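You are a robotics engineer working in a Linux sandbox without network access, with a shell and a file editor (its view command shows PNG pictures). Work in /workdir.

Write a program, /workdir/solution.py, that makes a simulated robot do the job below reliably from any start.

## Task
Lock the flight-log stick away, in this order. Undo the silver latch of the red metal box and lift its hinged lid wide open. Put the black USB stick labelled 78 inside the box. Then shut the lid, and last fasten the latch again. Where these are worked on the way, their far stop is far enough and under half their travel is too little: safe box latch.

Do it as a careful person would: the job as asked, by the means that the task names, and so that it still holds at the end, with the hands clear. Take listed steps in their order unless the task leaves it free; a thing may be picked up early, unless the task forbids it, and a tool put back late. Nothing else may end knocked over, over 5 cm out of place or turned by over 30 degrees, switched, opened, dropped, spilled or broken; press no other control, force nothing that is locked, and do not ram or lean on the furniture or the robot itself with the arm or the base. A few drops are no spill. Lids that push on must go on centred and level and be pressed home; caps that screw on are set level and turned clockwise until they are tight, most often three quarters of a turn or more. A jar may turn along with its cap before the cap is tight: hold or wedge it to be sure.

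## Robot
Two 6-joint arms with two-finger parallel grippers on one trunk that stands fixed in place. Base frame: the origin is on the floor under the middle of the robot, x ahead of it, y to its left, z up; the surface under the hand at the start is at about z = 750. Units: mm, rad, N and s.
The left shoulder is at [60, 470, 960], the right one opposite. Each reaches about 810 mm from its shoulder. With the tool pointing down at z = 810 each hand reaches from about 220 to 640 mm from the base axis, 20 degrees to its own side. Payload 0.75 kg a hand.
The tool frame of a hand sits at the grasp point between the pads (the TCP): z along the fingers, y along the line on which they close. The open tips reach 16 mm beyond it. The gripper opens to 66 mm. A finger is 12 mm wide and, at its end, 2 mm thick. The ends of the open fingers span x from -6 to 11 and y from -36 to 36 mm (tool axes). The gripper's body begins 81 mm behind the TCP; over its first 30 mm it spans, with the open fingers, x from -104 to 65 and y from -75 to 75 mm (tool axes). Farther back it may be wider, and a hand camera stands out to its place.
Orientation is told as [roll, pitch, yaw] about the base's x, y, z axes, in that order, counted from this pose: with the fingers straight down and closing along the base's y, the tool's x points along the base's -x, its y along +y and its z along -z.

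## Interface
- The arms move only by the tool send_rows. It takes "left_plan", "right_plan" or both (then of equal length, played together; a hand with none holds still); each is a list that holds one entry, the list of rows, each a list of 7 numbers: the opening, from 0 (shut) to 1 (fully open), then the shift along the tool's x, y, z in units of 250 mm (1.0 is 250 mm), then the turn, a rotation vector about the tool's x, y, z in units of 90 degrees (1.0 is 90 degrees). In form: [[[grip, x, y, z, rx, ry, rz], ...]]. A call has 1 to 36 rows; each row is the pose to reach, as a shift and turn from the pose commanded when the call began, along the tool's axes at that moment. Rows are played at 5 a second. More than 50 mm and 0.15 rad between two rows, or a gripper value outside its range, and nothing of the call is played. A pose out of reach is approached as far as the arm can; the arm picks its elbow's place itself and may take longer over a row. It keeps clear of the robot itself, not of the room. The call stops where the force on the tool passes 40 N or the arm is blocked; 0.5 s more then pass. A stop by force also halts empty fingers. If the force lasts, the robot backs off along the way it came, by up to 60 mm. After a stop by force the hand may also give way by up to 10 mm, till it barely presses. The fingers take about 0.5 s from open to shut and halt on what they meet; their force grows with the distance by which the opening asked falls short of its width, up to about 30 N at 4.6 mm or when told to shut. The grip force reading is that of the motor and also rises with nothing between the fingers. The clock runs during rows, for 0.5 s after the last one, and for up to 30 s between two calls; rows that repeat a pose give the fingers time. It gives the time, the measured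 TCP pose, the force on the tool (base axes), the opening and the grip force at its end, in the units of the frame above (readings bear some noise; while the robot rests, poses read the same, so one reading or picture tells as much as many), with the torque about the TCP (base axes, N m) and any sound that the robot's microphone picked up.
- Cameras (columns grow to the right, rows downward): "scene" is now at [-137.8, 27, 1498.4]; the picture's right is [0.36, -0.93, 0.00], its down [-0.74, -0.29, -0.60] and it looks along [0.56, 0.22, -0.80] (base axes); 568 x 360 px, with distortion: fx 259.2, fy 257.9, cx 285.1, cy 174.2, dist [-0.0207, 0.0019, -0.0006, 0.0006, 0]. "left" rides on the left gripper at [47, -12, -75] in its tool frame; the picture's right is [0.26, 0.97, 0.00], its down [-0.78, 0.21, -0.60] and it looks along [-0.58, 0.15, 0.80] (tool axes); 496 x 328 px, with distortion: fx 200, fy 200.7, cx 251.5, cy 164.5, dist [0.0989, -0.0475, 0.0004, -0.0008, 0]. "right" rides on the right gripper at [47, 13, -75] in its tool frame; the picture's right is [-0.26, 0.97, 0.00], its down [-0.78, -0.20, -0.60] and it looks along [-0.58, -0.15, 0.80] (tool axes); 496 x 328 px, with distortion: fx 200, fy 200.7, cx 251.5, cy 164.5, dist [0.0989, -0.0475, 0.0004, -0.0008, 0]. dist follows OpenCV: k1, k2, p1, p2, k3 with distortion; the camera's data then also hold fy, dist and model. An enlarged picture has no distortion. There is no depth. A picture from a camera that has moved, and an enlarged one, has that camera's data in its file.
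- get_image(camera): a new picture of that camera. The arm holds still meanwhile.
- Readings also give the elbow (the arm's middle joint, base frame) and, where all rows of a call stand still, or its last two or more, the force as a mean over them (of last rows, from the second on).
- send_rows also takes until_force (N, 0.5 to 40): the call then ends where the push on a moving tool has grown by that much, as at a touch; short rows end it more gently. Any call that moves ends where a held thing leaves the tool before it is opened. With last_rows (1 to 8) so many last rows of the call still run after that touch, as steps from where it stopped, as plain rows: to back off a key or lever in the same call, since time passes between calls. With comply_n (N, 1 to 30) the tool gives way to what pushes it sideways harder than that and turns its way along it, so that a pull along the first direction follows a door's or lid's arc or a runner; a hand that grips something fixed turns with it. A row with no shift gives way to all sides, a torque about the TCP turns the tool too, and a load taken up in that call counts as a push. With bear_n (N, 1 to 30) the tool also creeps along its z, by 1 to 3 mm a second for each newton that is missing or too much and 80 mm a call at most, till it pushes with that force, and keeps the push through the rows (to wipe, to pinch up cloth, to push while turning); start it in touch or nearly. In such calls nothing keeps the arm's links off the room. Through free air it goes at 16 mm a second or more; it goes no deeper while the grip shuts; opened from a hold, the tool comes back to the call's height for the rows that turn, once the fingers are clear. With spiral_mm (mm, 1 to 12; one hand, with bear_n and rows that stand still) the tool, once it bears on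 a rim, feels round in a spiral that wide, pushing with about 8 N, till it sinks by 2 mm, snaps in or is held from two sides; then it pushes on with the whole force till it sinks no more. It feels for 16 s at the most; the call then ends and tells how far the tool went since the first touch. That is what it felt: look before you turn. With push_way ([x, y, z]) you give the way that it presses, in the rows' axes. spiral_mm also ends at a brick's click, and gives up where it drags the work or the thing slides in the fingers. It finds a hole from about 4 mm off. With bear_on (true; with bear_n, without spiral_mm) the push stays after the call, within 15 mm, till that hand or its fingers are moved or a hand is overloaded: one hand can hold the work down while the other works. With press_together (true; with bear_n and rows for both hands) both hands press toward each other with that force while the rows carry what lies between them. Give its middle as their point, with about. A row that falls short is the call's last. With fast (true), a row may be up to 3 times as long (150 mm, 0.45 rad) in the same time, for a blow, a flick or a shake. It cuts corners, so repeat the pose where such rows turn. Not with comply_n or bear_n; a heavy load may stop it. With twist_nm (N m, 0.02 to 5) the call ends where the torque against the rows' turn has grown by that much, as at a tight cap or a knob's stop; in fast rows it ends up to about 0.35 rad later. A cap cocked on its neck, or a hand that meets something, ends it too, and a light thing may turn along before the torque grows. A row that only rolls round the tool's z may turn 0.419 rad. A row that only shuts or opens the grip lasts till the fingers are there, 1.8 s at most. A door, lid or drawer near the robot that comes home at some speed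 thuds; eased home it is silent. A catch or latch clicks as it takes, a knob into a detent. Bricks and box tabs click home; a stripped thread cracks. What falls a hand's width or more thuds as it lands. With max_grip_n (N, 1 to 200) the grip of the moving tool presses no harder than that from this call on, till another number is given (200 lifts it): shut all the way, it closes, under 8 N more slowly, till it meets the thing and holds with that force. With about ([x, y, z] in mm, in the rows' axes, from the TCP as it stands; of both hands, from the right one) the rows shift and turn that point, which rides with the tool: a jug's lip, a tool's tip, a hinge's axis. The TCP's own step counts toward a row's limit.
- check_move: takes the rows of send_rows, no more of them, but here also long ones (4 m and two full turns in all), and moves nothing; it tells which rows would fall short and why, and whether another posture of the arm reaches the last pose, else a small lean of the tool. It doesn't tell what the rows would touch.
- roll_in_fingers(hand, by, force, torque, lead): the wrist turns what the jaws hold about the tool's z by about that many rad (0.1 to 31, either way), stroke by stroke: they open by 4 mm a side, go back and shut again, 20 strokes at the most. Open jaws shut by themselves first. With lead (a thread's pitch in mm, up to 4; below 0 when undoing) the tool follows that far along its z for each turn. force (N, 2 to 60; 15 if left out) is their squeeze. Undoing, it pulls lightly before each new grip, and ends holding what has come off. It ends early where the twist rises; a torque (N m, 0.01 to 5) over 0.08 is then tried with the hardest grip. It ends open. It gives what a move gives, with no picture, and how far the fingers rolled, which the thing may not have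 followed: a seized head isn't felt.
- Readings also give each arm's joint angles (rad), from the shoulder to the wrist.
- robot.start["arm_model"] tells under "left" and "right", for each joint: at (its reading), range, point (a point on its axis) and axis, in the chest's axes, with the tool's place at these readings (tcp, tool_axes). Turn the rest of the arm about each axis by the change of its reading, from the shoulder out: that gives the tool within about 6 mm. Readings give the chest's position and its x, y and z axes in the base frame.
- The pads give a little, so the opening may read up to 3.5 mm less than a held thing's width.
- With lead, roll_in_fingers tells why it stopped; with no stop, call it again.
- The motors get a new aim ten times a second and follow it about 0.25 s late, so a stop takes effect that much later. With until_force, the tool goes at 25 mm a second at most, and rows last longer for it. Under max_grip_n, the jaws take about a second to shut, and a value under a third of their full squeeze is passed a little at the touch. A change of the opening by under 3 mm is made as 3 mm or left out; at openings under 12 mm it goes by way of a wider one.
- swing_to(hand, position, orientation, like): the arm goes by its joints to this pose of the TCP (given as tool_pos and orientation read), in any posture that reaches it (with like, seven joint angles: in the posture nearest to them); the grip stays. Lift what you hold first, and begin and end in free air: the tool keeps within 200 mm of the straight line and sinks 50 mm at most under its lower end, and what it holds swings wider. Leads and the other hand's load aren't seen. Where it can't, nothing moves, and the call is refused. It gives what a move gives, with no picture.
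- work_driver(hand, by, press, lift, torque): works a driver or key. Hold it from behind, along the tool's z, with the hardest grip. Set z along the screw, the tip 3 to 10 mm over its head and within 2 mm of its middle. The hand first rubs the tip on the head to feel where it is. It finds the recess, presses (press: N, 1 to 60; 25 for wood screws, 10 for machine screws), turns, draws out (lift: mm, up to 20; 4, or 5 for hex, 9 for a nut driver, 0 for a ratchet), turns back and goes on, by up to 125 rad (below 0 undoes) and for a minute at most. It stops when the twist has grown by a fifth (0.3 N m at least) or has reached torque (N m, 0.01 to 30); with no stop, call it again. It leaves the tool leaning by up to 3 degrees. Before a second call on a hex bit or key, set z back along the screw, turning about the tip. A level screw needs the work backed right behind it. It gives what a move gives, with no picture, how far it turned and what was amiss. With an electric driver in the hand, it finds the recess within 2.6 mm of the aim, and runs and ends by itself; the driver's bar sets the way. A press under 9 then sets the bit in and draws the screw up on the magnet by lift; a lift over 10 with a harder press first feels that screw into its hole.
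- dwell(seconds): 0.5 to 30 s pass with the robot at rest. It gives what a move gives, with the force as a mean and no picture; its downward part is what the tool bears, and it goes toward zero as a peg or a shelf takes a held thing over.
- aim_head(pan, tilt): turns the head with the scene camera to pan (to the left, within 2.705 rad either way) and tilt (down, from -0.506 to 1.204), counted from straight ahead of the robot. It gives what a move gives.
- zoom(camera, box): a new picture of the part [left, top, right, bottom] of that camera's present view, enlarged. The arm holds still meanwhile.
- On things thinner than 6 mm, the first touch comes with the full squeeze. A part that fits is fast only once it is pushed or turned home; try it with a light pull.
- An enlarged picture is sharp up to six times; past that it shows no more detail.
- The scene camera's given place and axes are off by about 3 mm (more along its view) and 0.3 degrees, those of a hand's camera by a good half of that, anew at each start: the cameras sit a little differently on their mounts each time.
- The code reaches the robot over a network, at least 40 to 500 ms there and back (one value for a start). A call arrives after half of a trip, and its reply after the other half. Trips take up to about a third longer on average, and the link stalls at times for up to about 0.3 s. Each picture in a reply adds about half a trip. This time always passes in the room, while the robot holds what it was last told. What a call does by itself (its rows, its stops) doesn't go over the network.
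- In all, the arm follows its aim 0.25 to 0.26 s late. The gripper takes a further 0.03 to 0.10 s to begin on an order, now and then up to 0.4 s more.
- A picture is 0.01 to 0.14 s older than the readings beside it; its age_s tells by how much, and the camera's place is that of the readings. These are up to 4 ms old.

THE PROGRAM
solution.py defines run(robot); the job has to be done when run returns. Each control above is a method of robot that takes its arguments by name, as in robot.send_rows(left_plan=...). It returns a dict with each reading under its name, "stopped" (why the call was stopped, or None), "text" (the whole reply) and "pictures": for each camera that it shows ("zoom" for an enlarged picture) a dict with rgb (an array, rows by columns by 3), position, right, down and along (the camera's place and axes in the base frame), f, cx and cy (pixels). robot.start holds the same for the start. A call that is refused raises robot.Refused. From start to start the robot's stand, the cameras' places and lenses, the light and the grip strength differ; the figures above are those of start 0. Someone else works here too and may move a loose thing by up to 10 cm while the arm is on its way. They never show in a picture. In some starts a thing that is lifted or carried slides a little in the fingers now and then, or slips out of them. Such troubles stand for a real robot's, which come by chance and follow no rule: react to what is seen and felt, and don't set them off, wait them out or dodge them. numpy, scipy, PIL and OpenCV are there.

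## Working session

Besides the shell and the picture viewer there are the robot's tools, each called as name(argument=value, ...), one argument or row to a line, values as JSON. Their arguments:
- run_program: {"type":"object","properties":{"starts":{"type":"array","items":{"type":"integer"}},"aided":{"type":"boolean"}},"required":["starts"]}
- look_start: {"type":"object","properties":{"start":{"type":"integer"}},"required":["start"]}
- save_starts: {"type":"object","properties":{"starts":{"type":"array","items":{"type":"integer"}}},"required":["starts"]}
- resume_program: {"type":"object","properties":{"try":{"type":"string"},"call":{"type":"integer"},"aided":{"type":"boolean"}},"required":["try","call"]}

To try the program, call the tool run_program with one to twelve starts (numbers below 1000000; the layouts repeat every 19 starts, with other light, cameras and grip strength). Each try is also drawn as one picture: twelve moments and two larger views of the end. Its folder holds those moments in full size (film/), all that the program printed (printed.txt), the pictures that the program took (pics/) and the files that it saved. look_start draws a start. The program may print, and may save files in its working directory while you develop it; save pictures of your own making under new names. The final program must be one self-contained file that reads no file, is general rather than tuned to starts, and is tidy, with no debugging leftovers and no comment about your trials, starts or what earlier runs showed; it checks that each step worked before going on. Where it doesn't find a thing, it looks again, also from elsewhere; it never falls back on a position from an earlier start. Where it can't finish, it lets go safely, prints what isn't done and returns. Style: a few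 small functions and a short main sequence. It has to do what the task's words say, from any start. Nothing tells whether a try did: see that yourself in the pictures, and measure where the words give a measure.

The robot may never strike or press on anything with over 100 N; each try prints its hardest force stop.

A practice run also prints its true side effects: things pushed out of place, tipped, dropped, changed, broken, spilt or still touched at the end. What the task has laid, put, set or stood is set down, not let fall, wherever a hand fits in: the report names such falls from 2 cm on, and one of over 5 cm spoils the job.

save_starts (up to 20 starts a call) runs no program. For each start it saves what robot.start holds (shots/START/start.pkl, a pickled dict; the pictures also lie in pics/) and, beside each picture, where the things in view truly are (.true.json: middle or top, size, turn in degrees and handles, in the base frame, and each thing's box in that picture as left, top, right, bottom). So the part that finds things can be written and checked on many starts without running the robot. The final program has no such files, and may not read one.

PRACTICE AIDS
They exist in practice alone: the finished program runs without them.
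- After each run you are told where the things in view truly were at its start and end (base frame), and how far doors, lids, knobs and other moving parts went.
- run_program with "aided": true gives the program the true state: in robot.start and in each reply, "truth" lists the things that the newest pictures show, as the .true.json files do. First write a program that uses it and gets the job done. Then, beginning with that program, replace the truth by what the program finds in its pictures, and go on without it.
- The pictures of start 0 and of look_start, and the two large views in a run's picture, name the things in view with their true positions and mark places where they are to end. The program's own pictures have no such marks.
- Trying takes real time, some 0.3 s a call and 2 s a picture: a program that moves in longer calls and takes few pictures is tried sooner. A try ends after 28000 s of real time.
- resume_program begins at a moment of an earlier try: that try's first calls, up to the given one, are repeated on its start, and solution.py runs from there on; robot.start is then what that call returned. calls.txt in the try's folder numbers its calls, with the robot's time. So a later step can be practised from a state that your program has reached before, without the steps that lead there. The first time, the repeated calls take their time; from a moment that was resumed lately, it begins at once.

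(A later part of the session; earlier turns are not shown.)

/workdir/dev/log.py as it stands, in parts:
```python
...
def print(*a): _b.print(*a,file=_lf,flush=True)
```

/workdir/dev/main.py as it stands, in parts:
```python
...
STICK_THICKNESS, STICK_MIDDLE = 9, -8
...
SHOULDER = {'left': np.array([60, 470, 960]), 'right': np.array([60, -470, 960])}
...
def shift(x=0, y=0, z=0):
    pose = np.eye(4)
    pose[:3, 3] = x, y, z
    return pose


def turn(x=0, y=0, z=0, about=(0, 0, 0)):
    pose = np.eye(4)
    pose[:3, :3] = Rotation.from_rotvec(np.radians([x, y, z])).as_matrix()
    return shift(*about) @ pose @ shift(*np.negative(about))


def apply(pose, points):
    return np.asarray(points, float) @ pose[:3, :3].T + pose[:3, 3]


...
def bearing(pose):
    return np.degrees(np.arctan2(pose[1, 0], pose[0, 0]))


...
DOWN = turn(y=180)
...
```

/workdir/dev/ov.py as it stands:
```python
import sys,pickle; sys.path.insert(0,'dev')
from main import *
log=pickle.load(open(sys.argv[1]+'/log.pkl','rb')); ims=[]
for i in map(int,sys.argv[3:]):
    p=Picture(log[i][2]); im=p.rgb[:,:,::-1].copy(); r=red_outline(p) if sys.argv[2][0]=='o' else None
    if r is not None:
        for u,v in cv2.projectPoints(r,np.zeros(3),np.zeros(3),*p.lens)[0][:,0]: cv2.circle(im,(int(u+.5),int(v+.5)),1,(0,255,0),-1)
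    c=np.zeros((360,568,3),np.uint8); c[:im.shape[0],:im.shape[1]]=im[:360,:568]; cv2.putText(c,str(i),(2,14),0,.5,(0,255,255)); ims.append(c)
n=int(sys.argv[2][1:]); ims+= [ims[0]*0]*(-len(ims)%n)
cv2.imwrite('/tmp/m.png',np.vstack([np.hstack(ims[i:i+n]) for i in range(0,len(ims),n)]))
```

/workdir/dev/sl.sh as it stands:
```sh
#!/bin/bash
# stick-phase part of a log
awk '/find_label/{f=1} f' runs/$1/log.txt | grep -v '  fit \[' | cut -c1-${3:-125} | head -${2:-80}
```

```bash
cd /workdir; dev/sl.sh 010_start2 150 112 | grep -v true_up; for s in 1 9 12; do grep 'TRUE usb' runs/010_start$s/log.txt | sed 's/ *TRUE usb stick//' | tr '\n' ' '; echo; done
```

```text
 50     find_label [ 546.7 -145.1  761.    86.4] (0.6s)
 53     find_box [319.4 177.1 850.   -0.3] lid 100.0 (0.1s)
 54 r 72.8 n23 [ 322. -238.  889.] e [ 2.9 -0.3  0.4] 1.2 F [ 3 -1  6] w 44.0 
 55 r 74.7 n6 [ 436. -191.  853.] e [-3.8 -1.2 -5. ] 0.3 F [-13  -5   3] w 44.0 
 56 r 75.8 n1 [ 441. -189.  858.] e [ 1.4  1.4 -0.1] 0.5 F [-8 -1 -1] w 44.0 
 58     find_label [ 550.7 -155.3  761.    82.8] (0.0s)
 59 r 77.7 n3 [ 490. -199.  819.] e [ 0.5 -1.1  0.5] 0.2 F [-12  -5   6] w 44.0 
 61     find_label [ 546.8 -148.5  761.    86.5] (0.0s)
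 62       TRUE usb stick ([583.0, -92.0, 758.0], -3.0, 90)
 62 r 79.2 n2 [ 529. -195.  791.] e [ 0.8 -1.1 -2.9] 0.3 F [-13  -4   7] w 44.0 
 63 r 80.2 n1 [ 529. -192.  791.] e [ 0.3  1.4 -3. ] 0.4 F [13  4 -9] w 44.0 
 64 r 81.1 n1 [ 527. -194.  792.] e [-1.6  0.  -2.4] 0.4 F [ 13   4 -10] w 44.0 
 66     find_label None (0.0s)
 67 r 82.7 n2 [ 492. -198.  820.] e [ 2.8 -0.2  1.6] 0.1 F [12  5 -9] w 44.0 
 68 r 83.9 n3 [ 439. -191.  859.] e [-0.7 -1.3  0.3] 0.1 F [13  5 -7] w 44.0 
 69 r 85.8 n6 [ 323. -237.  890.] e [3.1 0.6 1.4] 0.7 F [13  6 -3] w 44.0 
 69     pick False (0.1s)
 70 r 87.1 n3 [ 318. -236.  941.] e [-5.   1.1  1.1] 0.5 F [ -1   1 -10] w 44.0 
 71 r 92.3 n23 [ 276. -453. 1117.] e [-4.4 -2.7 -3.3] 1.2 F [ 0  2 -9] w 44.0 
 73     find_label [585.5 -81.3 761.   87.2] (0.6s)
 76     find_box [319.5 177.  850.   -0.2] lid 100.0 (0.1s)
 77 r 100.3 n23 [ 364. -178.  887.] e [ 5.4 -3.5 -1.8] 0.9 F [-9 -8  2] w 44.0 
 78 r 102.1 n6 [ 478. -127.  858.] e [-1.2 -0.6 -0.7] 0.5 F [-13  -7   3] w 44.0 
 80     find_label [585.4 -79.8 761.   87.8] (0.0s)
 81 r 103.8 n3 [ 529. -133.  817.] e [-0.2  1.5 -1. ] 0.5 F [-15  -8   4] w 44.0 
 83     find_label [586.6 -82.  761.   87.3] (0.0s)
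 84 r 105.4 n2 [ 566. -130.  793.] e [-2.   0.2 -1.2] 0.3 F [-17  -9   4] w 44.0 
 86     find_label [585.5 -81.4 761.   87.3] (0.0s)
 87 r 107.2 n2 [ 571. -123.  782.] e [-2.1 -0.6  0.6] 0.8 F [13  6 -3] w 44.0 stopped in row 2 (right hand): the
 88 r 108.6 n4 [ 574. -120.  776.] e [-4.9 -5.5 10.1] 0.9 F [14  7 -5] w 44.0 stopped in row 4 (right hand): the
 89 r 111.1 n3 [ 573. -121.  776.] e [-0.6 -0.8 -0.2] 0.4 F [10  6 -5] w 0.0 
 90 r 112.5 n3 [ 573. -121.  776.] e [-0.3 -0.3 -0.6] 0.4 F [ 4  3 -5] w 43.8 
 91 r 113.4 n1 [ 568. -134.  797.] e [-0.1 -3.7  3. ] 0.2 F [16 10 -8] w 43.8 
 92 r 114.4 n2 [ 530. -135.  820.] e [ 1.5 -0.3  2. ] 0.3 F [17  8 -7] w 43.8 
 93 r 115.9 n3 [ 475. -124.  860.] e [-4.   2.1  2.1] 0.4 F [13  8 -6] w 43.8 
 94 r 117.8 n6 [ 362. -174.  890.] e [3.1 0.  1.4] 0.4 F [12  9 -4] w 43.8 
 94     pick False (0.2s)
 95 r 119.1 n3 [ 361. -175.  940.] e [-0.7 -1.2  0.1] 0.2 F [ -1   1 -11] w 43.8 
 96 r 124.5 n23 [ 275. -455. 1115.] e [-5.  -5.  -4.6] 2.1 F [  1   2 -10] w 43.8 
 98     find_label [585.7 -81.4 761.   87.7] (0.4s)
101     find_box [319.6 177.  850.   -0.2] lid 100.0 (0.1s)
102 r 132.0 n22 [ 361. -180.  886.] e [ 1.9 -5.3 -2.7] 1.2 F [-10 -10   4] w 43.8 
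103 r 133.9 n6 [ 483. -126.  857.] e [ 3.6 -0.  -1.7] 0.5 F [-15  -8   2] w 43.8 
104 r 134.7 n1 [ 477. -127.  852.] e [-2.  -0.1 -6.5] 1.0 F [15  8 -7] w 43.8 
105 r 135.8 n1 [ 479. -125.  859.] e [-0.5  1.   0.8] 0.2 F [15 10 -6] w 43.8 
107     find_label [585.8 -79.4 761.   87.7] (0.0s)
108 r 137.6 n3 [ 530. -136.  824.] e [ 0.9 -1.4  5.8] 0.8 F [-15  -7   4] w 43.8 
109 r 138.5 n1 [ 529. -134.  820.] e [0.  0.4 1.5] 0.2 F [-16  -9   4] w 43.8 
111     find_label [586.  -83.5 761.   87.7] (0.0s)
112 r 140.0 n2 [ 569. -130.  794.] e [-0.2  0.2 -0.2] 0.3 F [-16  -7   6] w 43.8 
114     find_label [585.8 -81.8 761.   87.5] (0.0s)
115 r 141.5 n2 [ 574. -121.  779.] e [-0.4  1.3 -1.8] 0.6 F [-16  -8   6] w 43.8 
116 r 142.4 n1 [ 574. -121.  778.] e [-0.1  1.1 -2.6] 0.1 F [15  8 -6] w 43.8 
117 r 143.2 n1 [ 573. -122.  777.] e [-1.1  0.5 -3.6] 0.2 F [ 16  12 -10] w 43.8 
118 r 144.1 n1 [ 572. -122.  777.] e [-2.6  0.1 -3.6] 0.6 F [ 14  10 -11] w 43.8 
119 r 145.5 n3 [ 579. -117.  778.] e [-0.9 -2.5 12.1] 0.6 F [13  6 -3] w 43.8 stopped in row 3 (right hand): the
120 r 147.9 n3 [ 578. -118.  778.] e [-0.6 -0.7 -0.5] 0.4 F [11  4 -3] w 0.0 
121 r 149.5 n3 [ 578. -118.  778.] e [-0.1 -0.1 -0.1] 0.2 F [ 8  3 -4] w 44.0 
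122 r 150.4 n1 [ 570. -133.  796.] e [ 1.4 -2.6  2.3] 0.6 F [17  9 -8] w 44.0 
123 r 151.6 n2 [ 527. -135.  818.] e [-2.4 -0.9 -0.4] 0.6 F [16  8 -9] w 44.0 
124 r 152.8 n3 [ 483. -127.  858.] e [ 3.7 -0.4 -0.1] 0.1 F [16  8 -7] w 44.0 
125 r 154.7 n6 [ 358. -173.  893.] e [-1.9  1.4  4.9] 0.6 F [12  7 -4] w 44.0 
125     pick False (0.2s)
126 r 155.9 n2 [ 355. -174.  940.] e [-2.8 -0.8 -0.3] 0.1 F [ 1 -1 -9] w 44.0 
127 r 161.1 n23 [ 277. -454. 1115.] e [-3.1 -3.7 -5.3] 2.0 F [ 1  1 -8] w 44.0 
129     find_label [585.7 -81.4 761.   87.7] (0.5s)
132     find_box [319.7 177.2 850.   -0.3] lid 100.0 (0.1s)
133 r 169.2 n23 [ 365. -177.  885.] e [ 5.9 -2.7 -3. ] 1.0 F [-10 -10   3] w 44.0 
134 r 171.1 n6 [ 480. -128.  858.] e [ 0.2 -1.4 -0.5] 0.3 F [-14  -8   2] w 44.0 
136     find_label [585.3 -81.6 761.   88.2] (0.0s)
137 r 172.8 n3 [ 529. -136.  818.] e [-0.4 -1.6 -0.7] 0.2 F [-15  -6   5] w 44.0 
139     find_label [586.4 -82.6 761.   87.9] (0.0s)
140 r 174.3 n2 [ 568. -130.  793.] e [-0.5  0.8 -0.7] 0.3 F [-17  -8   4] w 44.0 
142     find_label [585.7 -81.6 761.   87.6] (0.0s)
143 r 175.9 n2 [ 574. -122.  781.] e [ 0.2  0.1 -0.1] 0.2 F [-17  -9   6] w 44.0 
144 r 177.3 n3 [ 580. -114.  768.] e [0.4 0.2 1.3] 0.3 F [-20 -12  10] w 43.8 
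145       TRUE usb stick ([591.0, -93.0, 758.0], -29.0, 90)
145 r 179.3 n3 [ 581. -112.  768.] e [1.3 1.8 0.6] 0.4 F [-7 -5  9] w 19.6 
146       TRUE usb stick ([579.0, -109.0, 770.0], -29.0, 89)
146 r 180.6 n3 [ 570. -128.  781.] e [ -3.2  -3.2 -11.5] 1.4 F [ 17   9 -10] w 19.6 
147       TRUE usb stick ([580.0, -107.0, 778.0], -29.0, 90)
147 r 181.6 n2 [ 571. -126.  789.] e [-1.7 -1.2 -3.2] 0.5 F [ 7  3 -8] w 19.6 
147     pick True (0.1s)
148       TRUE usb stick ([512.0, -137.0, 783.0], -29.0, 92)
148 r 183.1 n4 [ 502. -158.  792.] e [1.2 2.4 2.8] 1.0 F [14  7 -9] w 19.6 
149       TRUE usb stick ([296.0, -175.0, 785.0], 50.0, 91)
149 r 186.8 n15 [ 320. -184.  793.] e [0.7 1.4 1.2] 0.7 F [12  6 -9] w 19.6 
150       TRUE usb stick ([241.0, -124.0, 775.0], 51.0, 91)
150 r 188.2 n4 [ 266. -132.  782.] e [ 1.3 -2.   0.8] 1.0 F [7 4 1] w 19.6 
151       TRUE usb stick ([238.0, -122.0, 759.0], 50.0, 91)
151 r 189.7 n4 [ 263. -131.  765.] e [-1.7 -0.7  0.6] 0.5 F [-7 -9  6] w 19.6 
152       TRUE usb stick ([238.0, -121.0, 755.0], 51.0, 90)
152 r 191.1 n3 [ 263. -129.  765.] e [0.9 1.7 0.4] 0.5 F [-4 -4  5] w 35.6 
153 r 192.4 n3 [ 274. -142.  794.] e [-2.4  0.4 -3.5] 0.6 F [-2  0 -9] w 35.6 
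154 r 194.2 n6 [ 276. -144.  939.] e [ 2.  -2.2 -0.9] 0.6 F [-1 -1 -9] w 35.6 
155 r 197.9 n15 [ 276. -455. 1120.] e [-4.3 -4.8  0.1] 1.3 F [  2   1 -10] w 35.6 
157     find_label [ 233.7 -113.3  759.   141.3] (0.5s)
160     find_box [319.8 177.  850.   -0.2] lid 100.0 (0.1s)
161 l 205.5 n22 [240. -80. 919.] e [  0.4   2.8 -13.7] 1.8 F [-12  29  -6] w 43.8 
162 l 206.4 n1 [241. -88. 903.] e [1.3 0.7 0. ] 0.6 F [-1  4  4] w 43.8 
164     find_label [ 233.9 -109.1  759.   139.8] (0.0s)
165 l 208.1 n3 [ 239. -101.  833.] e [-0.8  0.5 -1.2] 0.4 F [-10  30   0] w 43.8 
167     find_label [ 233.  -112.3  759.   141.5] (0.0s)
168 l 209.7 n2 [ 240. -110.  799.] e [ 0.5 -0.7  1.8] 0.2 F [-7 22  3] w 43.8 
170     find_label [ 233.6 -112.8  759.   141.2] (0.0s)
171 l 211.2 n2 [ 240. -113.  784.] e [ 0.5 -1.3  2.3] 0.6 F [-4 10  4] w 43.8 
172 l 212.0 n1 [ 240. -112.  781.] e [-0.2 -0.1 -0.4] 0.1 F [-5 14  3] w 43.8 
173 l 213.4 n3 [ 241. -115.  772.] e [0.6 0.1 8.2] 0.5 F [-4 13  0] w 43.8 stopped in row 3 (left hand): the for
174       TRUE usb stick ([239.0, -121.0, 757.0], 52.0, 90)
174 l 215.4 n3 [ 241. -115.  773.] e [ 0.6 -0.3  0.8] 0.3 F [  7 -18   1] w 20.4 
175       TRUE usb stick ([236.0, -112.0, 772.0], 51.0, 90)
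175 l 216.7 n3 [ 238. -107.  788.] e [-1.9  4.4 -5.7] 1.1 F [ 12 -33  -7] w 20.4 
176       TRUE usb stick ([238.0, -117.0, 779.0], 51.0, 89)
176 l 217.6 n1 [ 239. -112.  795.] e [-0.6 -0.5  1.6] 0.2 F [-2  5 -8] w 20.4 
176     pick True (0.1s)
177       TRUE usb stick ([241.0, -95.0, 879.0], 52.0, 90)
177 l 219.5 n6 [243. -87. 895.] e [ 0.8  2.1 -2.6] 0.4 F [ 2 -4 -9] w 20.4 
178       TRUE usb stick ([316.0, 174.0, 886.0], 0.0, 95)
178 l 223.1 n14 [312. 175. 900.] e [-1.9 -1.6  0.7] 1.5 F [ 14 -15  -2] w 20.2 
179       TRUE usb stick ([319.0, 174.0, 776.0], -1.0, 96)
179 l 224.9 n6 [316. 175. 790.] e [ 2.1 -1.9  5.9] 0.6 F [ 4 -4  7] w 20.2 
180       TRUE usb stick ([316.0, 175.0, 770.0], -1.0, 96)
180 l 225.8 n1 [313. 177. 783.] e [-0.8 -0.5 -1. ] 0.3 F [ 3 -2  6] w 20.2 
181       TRUE usb stick ([316.0, 175.0, 758.0], -1.0, 90)
181 l 227.2 n4 [314. 177. 771.] e [ 0.  -0.1  3.8] 0.4 F [ 2 -3 12] w 19.6 
182       TRUE usb stick ([317.0, 175.0, 758.0], -1.0, 90)
182 l 228.7 n3 [313. 177. 769.] e [-0.4  0.5 -2. ] 0.5 F [-1  0 12] w 35.6 
183 l 229.9 n3 [313. 180. 800.] e [-0.5  2.5 -6.9] 0.9 F [ -2   2 -10] w 35.6 
184 l 231.8 n6 [312. 182. 937.] e [-0.9  1.8 -2.6] 0.1 F [-1  0 -9] w 35.6 
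185 l 235.8 n17 [ 244.  424. 1118.] e [-6.4  3.5 -2.2] 1.3 F [ 2 -1 -9] w 35.6 
187     find_label [316.9 186.8 762.   89. ] (0.5s)
190     find_box [319.8 177.2 850.   -0.3] lid 100.0 (0.1s)
193     find_box [319.8 177.  850.   -0.2] lid 100.0 (0.1s)
194 l 241.2 n1 [ 243.  425. 1120.] e [-0.3  1.7  2.1] 0.6 F [ 4  1 -6] w 25.6 
195 l 245.3 n17 [ 471.  190. 1082.] e [ 1.   0.1 -0.7] 1.8 F [-26  11 -14] w 25.6 
196 l 246.4 n2 [ 472.  190. 1034.] e [ 1.9 -0.1 -8.7] 0.9 F [ 28 -13   7] w 25.6 
  1 ([544.0, -105.0, 758.0], -4.0, 90)  71 ([553.0, -104.0, 758.0], -29.0, 90)  72 ([542.0, -121.0, 773.0], -30.0, 89)  73 ([544.0, -116.0, 783.0], -30.0, 90)  74 ([476.0, -149.0, 785.0], -29.0, 90)  75 ([295.0, -122.0, 785.0], 51.0, 89)  76 ([237.0, -72.0, 765.0], 51.0, 85)  77 ([239.0, -65.0, 771.0], 51.0, 86)  78 ([238.0, -66.0, 756.0], 50.0, 87)  79 ([238.0, -66.0, 755.0], 50.0, 90) 100 ([240.0, -66.0, 755.0], 49.0, 90) 101 ([235.0, -56.0, 764.0], 49.0, 91) 102 ([236.0, -57.0, 778.0], 49.0, 90) 103 ([234.0, -37.0, 882.0], 48.0, 90) 104 ([314.0, 224.0, 884.0], -1.0, 96) 105 ([319.0, 226.0, 773.0], -2.0, 98) 106 ([318.0, 225.0, 758.0], 0.0, 90) 128 ([319.0, 223.0, 758.0], 1.0, 90) 152 ([319.0, 223.0, 758.0], 0.0, 90) 
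  1 ([544.0, -105.0, 758.0], -4.0, 90)  64 ([554.0, -104.0, 758.0], -29.0, 90)  65 ([544.0, -120.0, 773.0], -30.0, 89)  66 ([545.0, -118.0, 780.0], -30.0, 89)  67 ([480.0, -147.0, 787.0], -29.0, 91)  68 ([477.0, -150.0, 785.0], -30.0, 91)  69 ([299.0, -132.0, 785.0], 50.0, 89)  70 ([242.0, -78.0, 769.0], 52.0, 88)  71 ([241.0, -75.0, 756.0], 51.0, 89)  72 ([241.0, -75.0, 755.0], 50.0, 90)  93 ([243.0, -76.0, 755.0], 49.0, 90)  94 ([238.0, -64.0, 765.0], 49.0, 91)  95 ([241.0, -71.0, 781.0], 49.0, 89)  96 ([241.0, -52.0, 883.0], 50.0, 89)  97 ([312.0, 220.0, 887.0], -1.0, 95)  98 ([315.0, 223.0, 774.0], -2.0, 96)  99 ([314.0, 222.0, 758.0], -1.0, 90) 120 ([313.0, 223.0, 758.0], -1.0, 90) 142 ([312.0, 223.0, 758.0], -1.0, 90) 143 ([312.0, 224.0, 758.0], -1.0, 90) 
  1 ([544.0, -156.0, 758.0], -4.0, 90)  71 ([556.0, -158.0, 758.0], -32.0, 90)  72 ([540.0, -173.0, 769.0], -32.0, 89)  73 ([546.0, -170.0, 781.0], -32.0, 90)  74 ([479.0, -204.0, 783.0], -32.0, 91)  75 ([302.0, -173.0, 783.0], 49.0, 86)  76 ([244.0, -123.0, 771.0], 50.0, 86)  77 ([245.0, -117.0, 756.0], 50.0, 87)  78 ([245.0, -117.0, 755.0], 50.0, 90) 102 ([243.0, -121.0, 755.0], 50.0, 90) 103 ([238.0, -104.0, 762.0], 50.0, 91) 104 ([242.0, -110.0, 778.0], 50.0, 90) 105 ([242.0, -92.0, 885.0], 50.0, 89) 106 ([243.0, -93.0, 889.0], 50.0, 89) 107 ([243.0, -92.0, 884.0], 50.0, 89) 108 ([308.0, 169.0, 884.0], 0.0, 96) 109 ([313.0, 167.0, 774.0], 0.0, 96) 110 ([310.0, 170.0, 771.0], 0.0, 96) 111 ([311.0, 168.0, 759.0], 0.0, 92) 112 ([311.0, 168.0, 758.0], 0.0, 90) 113 ([310.0, 168.0, 758.0], -1.0, 90) 133 ([309.0, 171.0, 758.0], 0.0, 90) 134 ([306.0, 172.0, 758.0], 0.0, 90) 135 ([303.0, 171.0, 758.0], 0.0, 90) 162 ([302.0, 170.0, 758.0], 0.0, 90) 
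```

```bash
cd /workdir; python3 dev/ov.py runs/010_start2 p2 73 79 82 85; python3 -c "
import cv2
m=cv2.imread('/tmp/m.png'); cv2.imwrite('/tmp/m.png',cv2.resize(m,None,fx=1.5,fy=1.5,interpolation=cv2.INTER_CUBIC))"
```

```text
(no output)
```

View /tmp/m.png

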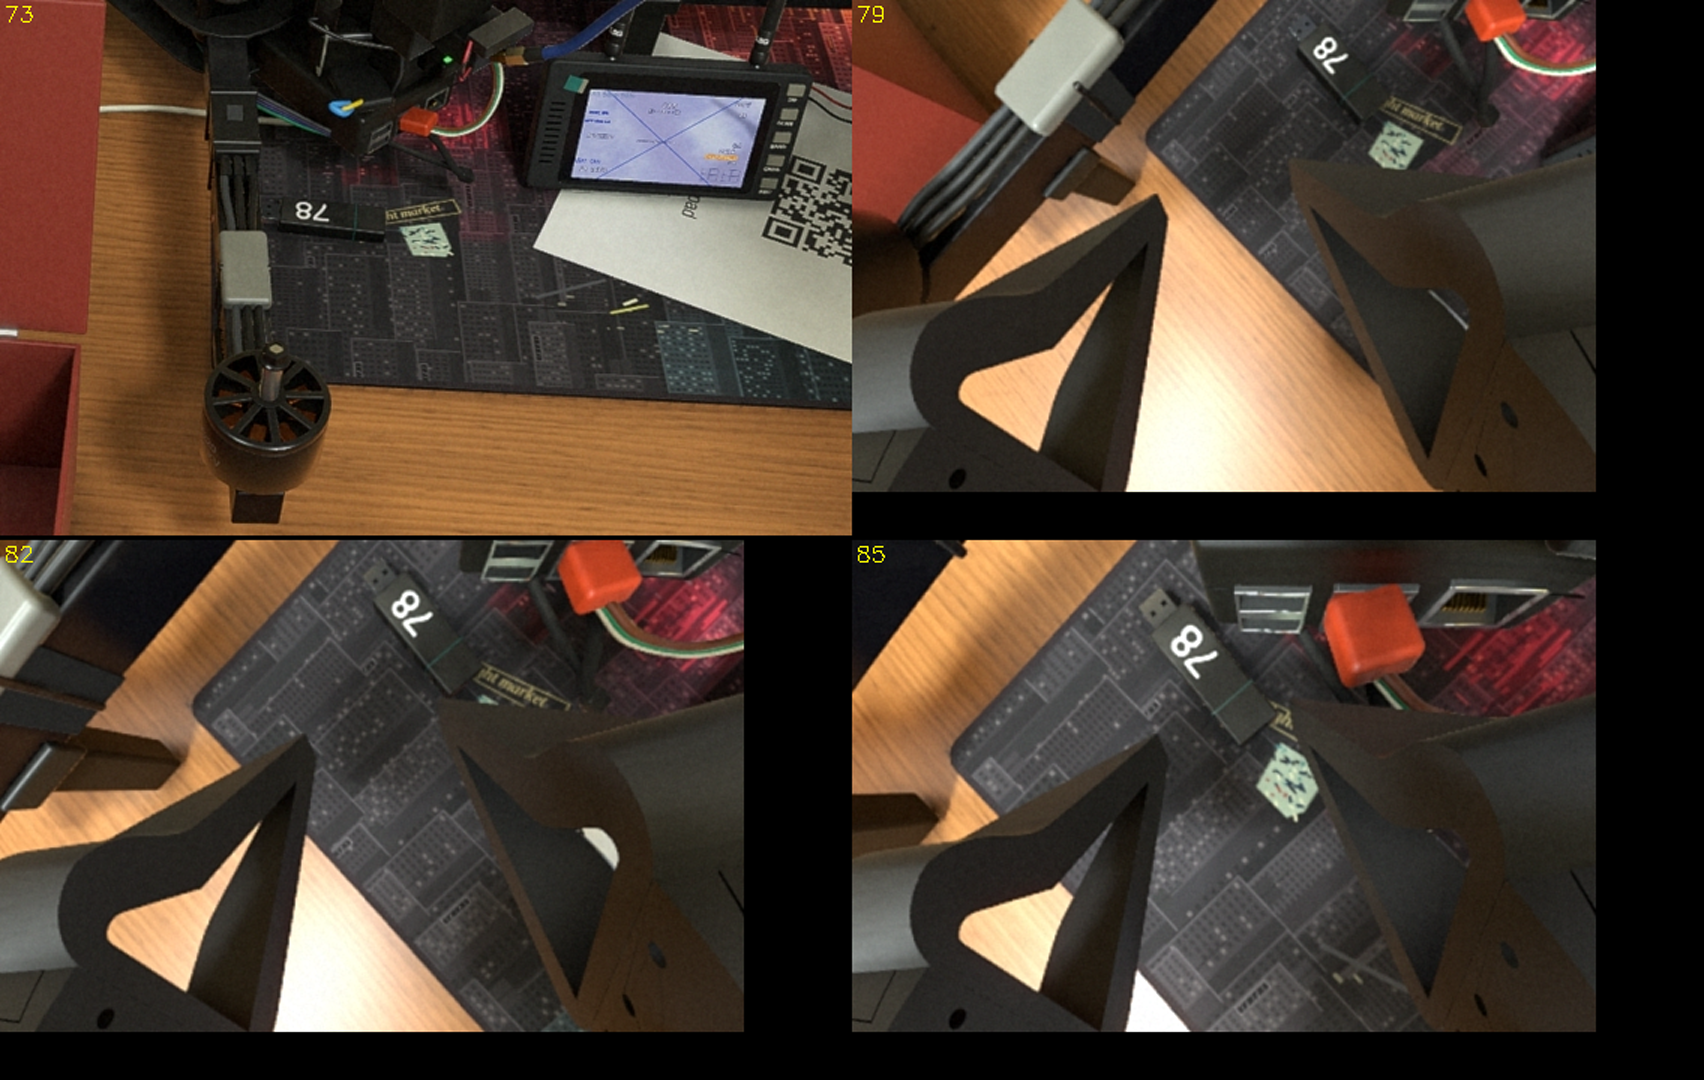

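```bash
cd /workdir; cat > dev/p1.py <<'E'
import sys; sys.path.insert(0,'dev')
from main import *
HAND = np.array([[[-8, -28, -8], [8, 28, 16]], [[-20, -55, -81], [20, 55, -35]], [[-30, -75, -110], [30, 75, -81]],
                 [[-104, -22, -135], [-30, 22, -86]], [[35, -28, -98], [65, 28, -66]], [[-35, -35, -240], [35, 35, -110]]])
HP=np.vstack([list(itertools.product(*np.linspace(a,b,5).T)) for a,b in HAND])
D0=np.array([370,170,850])
DESK=np.array([[[375,-87,750],[455,-19,880]],[[400,-62,880],[418,-44,911]],[[409,-70,800],[680,-15,860]],[[628,-190,795],[760,0,930]],[[575,-228,890],[632,-182,1000]],[[508,-285,1000],[590,-215,1107]],[[660,-470,750],[720,-210,930]]])-D0
WALLS=np.array([[[-110,-140,-100],[-83,140,5]],[[83,-142,-100],[150,142,175]],[[-85,-142,-100],[85,-138,0]],[[-85,138,-100],[85,142,0]]])
PLAT=np.array([[[-500,-700,790],[181,700,818]]])
GATE={'left':(-90,-180,150),'right':(-20,-470,50)}
def grasp_at(stick,yaw,lean,back=0):
    end=np.sign(np.cos(np.radians(yaw-bearing(stick))))
    tips=apply(stick,(STICK_MIDDLE+end*0.46*lean,0,-STICK_THICKNESS+0.1*abs(lean)))
    return shift(*tips)@turn(z=yaw)@turn(y=lean+max(lean,0)*back/270)@DOWN@shift(z=-16-back)
def cands(stick,desk,skews=(0,-14,14,-27,27),leans=(-30,-15,0,15,26,37)):
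    blocks=np.vstack([DESK+desk,WALLS+desk,PLAT]); out=[]
    for side,flip,skew,lean in itertools.product(SHOULDER,(0,180),skews,leans):
        yaw=(bearing(stick)+flip+skew+180)%360-180
        way=[grasp_at(stick,yaw,lean,b) for b in (110,65,32,0)]
        w=np.array([apply(p,(0,0,-200)) for p in way])-SHOULDER[side]
        reach=norm(w,axis=1).max(); j6=np.degrees(np.arctan2(w[-1,1],w[-1,0]))-yaw
        if reach>592 or abs(j6)>160 or abs(yaw)>160 or (side=='left' and abs(lean)>30): continue
        P=np.vstack([apply(p,HP) for p in way])[:,None]
        c=np.maximum(blocks[:,0]-P,P-blocks[:,1]).max(2).min(0)
        score=min(c.min(),25)-0.1*abs(skew)-0.1*abs(lean)-0.1*max(reach-550,0)+(10 if side=='left' else 0)
        out.append((round(score,1),side[0],round(yaw),skew,lean,round(c.min()),int(c.argmin()),round(reach),round(j6)))
    return sorted(out,reverse=True)
if __name__=='__main__':
  for name,desk,c,ax in (('L0 back',D0,(594,-149),86),('L0 front',D0,(290,-115),140),('L2 front',D0-(50,0,0),(240,-115),140),('L1 front',D0-(50,-50,0),(240,-65),140)):
    print(name,cands(shift(*c,761)@turn(z=ax),desk)[:3])
    for dx in (90,60,30,0,-30,-60,-90):
        row=[]
        for dy in (90,60,30,0,-30,-60,-90):
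            r=cands(shift(c[0]+dx,c[1]+dy,761)@turn(z=ax),desk) if np.hypot(dx,dy)<110 else []
            row.append('%s%4d/%3d:%3d'%(r[0][1],r[0][2],r[0][4],min(99,r[0][5])) if r else ' '*13)
        print('%4d'%dx,' | '.join(row))
E
time python3 dev/p1.py
```

```text
L0 back [(np.float64(-13.8), 'r', -121, -27, 37, -7, 4, 502, 143), (np.float64(-14.4), 'r', -108, -14, 37, -9, 4, 522, 127), (np.float64(-15.4), 'r', -94, 0, 37, -12, 4, 550, 112)]
  90               |               |               | r-121/ 37:-32 | r-121/ 37:-30 | r-121/ 37:-30 |              
  60               | r-121/ 37:-50 | r-121/ 37:-38 | r-121/ 37:-30 | r-121/ 37:-30 | r-121/ 37:-30 | r -94/ 37:-27
  30 r-121/ 37:-38 | r-121/ 37:-23 | r-121/ 37:-20 | r-121/ 37:-13 | r-121/ 37: -9 | r-121/ 37: -9 | r-121/ 37: -9
   0 r-121/ 37:-11 | r-121/ 37: -8 | r-108/ 37:-16 | r-121/ 37: -7 | r-108/ 37:  4 | r-121/ 37: 11 | r-121/ 37: 21
 -30 r-121/ 37: -4 | r-108/ 37: -4 | r-121/ 37:  5 | r-121/ 37:  4 | r -94/ 37:  4 | r -94/ 37: 17 | r -94/ 37: 25
 -60 r-108/ 37: -3 | r-121/ 37: 13 | r-121/ 37: 13 | r-108/ 37: 18 | r-121/ 37: 22 | r-121/ 37: 23 | r -94/ 37: 34
 -90               | r-108/ 37: 17 | r-121/ 37: 31 | r-121/ 37: 31 | r -94/ 37: 27 | r -94/ 26: 24 |              
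L0 front [(np.float64(26.8), 'l', -40, 0, -15, 21, 11, 581, -31), (np.float64(25.7), 'l', -54, -14, -15, 21, 0, 576, -16), (22.3, 'r', -13, 27, 0, 27, 0, 438, 69)]
  90               | l -26/-30:-10 | l -13/-30:-11 | r -67/ 37: 12 | r -67/ 15: 18 | r -54/  0: 24 |              
  60 l -40/-15:-11 | l -26/-30: -1 | l -13/-30:  6 | r -67/ 37: 26 | r -67/ 26: 36 | r 140/-15: 26 | r 140/  0: 46
  30 l -13/-15: -4 | l -40/-15: -3 | l -13/-30: 14 | l -40/-30: 19 | l -40/-30: 24 | r 154/  0: 26 | r 140/  0: 46
   0 l -67/  0: -3 | l -40/-15:  0 | l -54/-15: 20 | l -40/-15: 21 | r -13/  0: 33 | r 140/  0: 36 | r 140/  0: 36
 -30 l -40/  0:  1 | l -54/  0: 20 | r 140/  0: 31 | r 140/  0: 31 | r 140/  0: 31 | r 140/  0: 31 | r 140/  0: 31
 -60 r 113/-30: 18 | l -13/  0: 16 | r 154/-15: 28 | r -40/ 26: 28 | r -40/ 26: 32 | r -40/ 26: 32 | r -40/ 26: 32
 -90               | r 154/-30: 19 | r 154/-30: 19 | r 154/-30: 19 | r -13/ 26: 26 | r -13/ 26: 26 |              
L2 front [(19.3, 'r', 113, -27, -30, 26, 11, 340, -68), (np.float64(18.6), 'r', -54, -14, 37, 24, 0, 374, 94), (18.6, 'r', -67, -27, 37, 27, 11, 334, 108)]
  90               | l -26/-30:-10 | l -13/-30:-11 | r -67/ 37: 12 | r -67/ 15: 18 | r -54/  0: 24 |              
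  60 l -40/-15:-11 | l -26/-30: -1 | l -26/-30:  2 | r -67/ 37: 26 | r -67/ 26: 36 | r 140/-15: 26 | r 140/  0: 36
  30 l -13/-15: -4 | l -40/-15: -3 | l -40/-15:  3 | r 113/-30: 25 | r 113/-15: 34 | r 154/  0: 26 | r 140/  0: 31
   0 l -67/  0: -3 | l -40/  0:  8 | r -26/  0: 13 | r 113/-30: 26 | r -54/ 26: 31 | r 140/-15: 30 | r 140/-15: 30
 -30 l -26/  0: -7 | l -13/  0:  3 | r 154/-15: 11 | r -13/ 15: 16 | r 154/-30: 24 | r -40/ 37: 24 | r -40/ 37: 24
 -60 l -40/  0:-13 | l -40/  0:-13 | l -40/-15:-14 | r -26/ 37:  3 | r -13/ 26:  6 | r -13/ 26:  6 | r -26/ 37:  7
 -90               | l -40/  0:-13 | l -40/-15:-14 | l -40/-15:-14 | l -40/-30:-14 | l -54/-30:-14 |              
L1 front [(np.float64(21.3), 'l', -26, 14, 0, 16, 11, 583, -45), (np.float64(20.0), 'l', -13, 27, 0, 16, 11, 583, -58), (19.3, 'r', 113, -27, -30, 26, 11, 377, -62)]
  90               | l -26/-30:-10 | l -13/-30:-11 | r -67/ 37: 12 | r -67/ 15: 18 | r -54/  0: 24 |              
  60 l -40/-15:-11 | l -26/-30: -1 | l -26/-30:  2 | r -67/ 37: 26 | r -67/ 26: 36 | r 140/-15: 26 | r 140/  0: 36
  30 l -13/-15: -4 | l -40/  0: -3 | l -40/-15:  3 | r 113/-30: 25 | r 113/-15: 34 | r 154/  0: 26 | r 140/  0: 31
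   0 l -67/  0: -3 | l -40/  0:  8 | l -26/  0: 13 | l -26/  0: 16 | r -54/ 26: 31 | r 140/-15: 30 | r 140/-15: 30
 -30 l -26/  0: -7 | l -13/  0:  3 | l -13/  0:  3 | r -13/ 15: 16 | r 154/-30: 24 | r -40/ 37: 24 | r -40/ 37: 24
 -60 l -40/  0:-13 | l -40/  0:-13 | l -40/  0:-13 | r -26/ 37:  3 | r -13/ 26:  6 | r -13/ 26:  6 | r -26/ 37:  7
 -90               | l -40/  0:-13 | l -40/  0:-13 | l -40/  0:-13 | l -40/-15:-14 | l -40/-15:-14 |              
real	0m20.310s
user	0m17.972s
sys	0m2.473s
```

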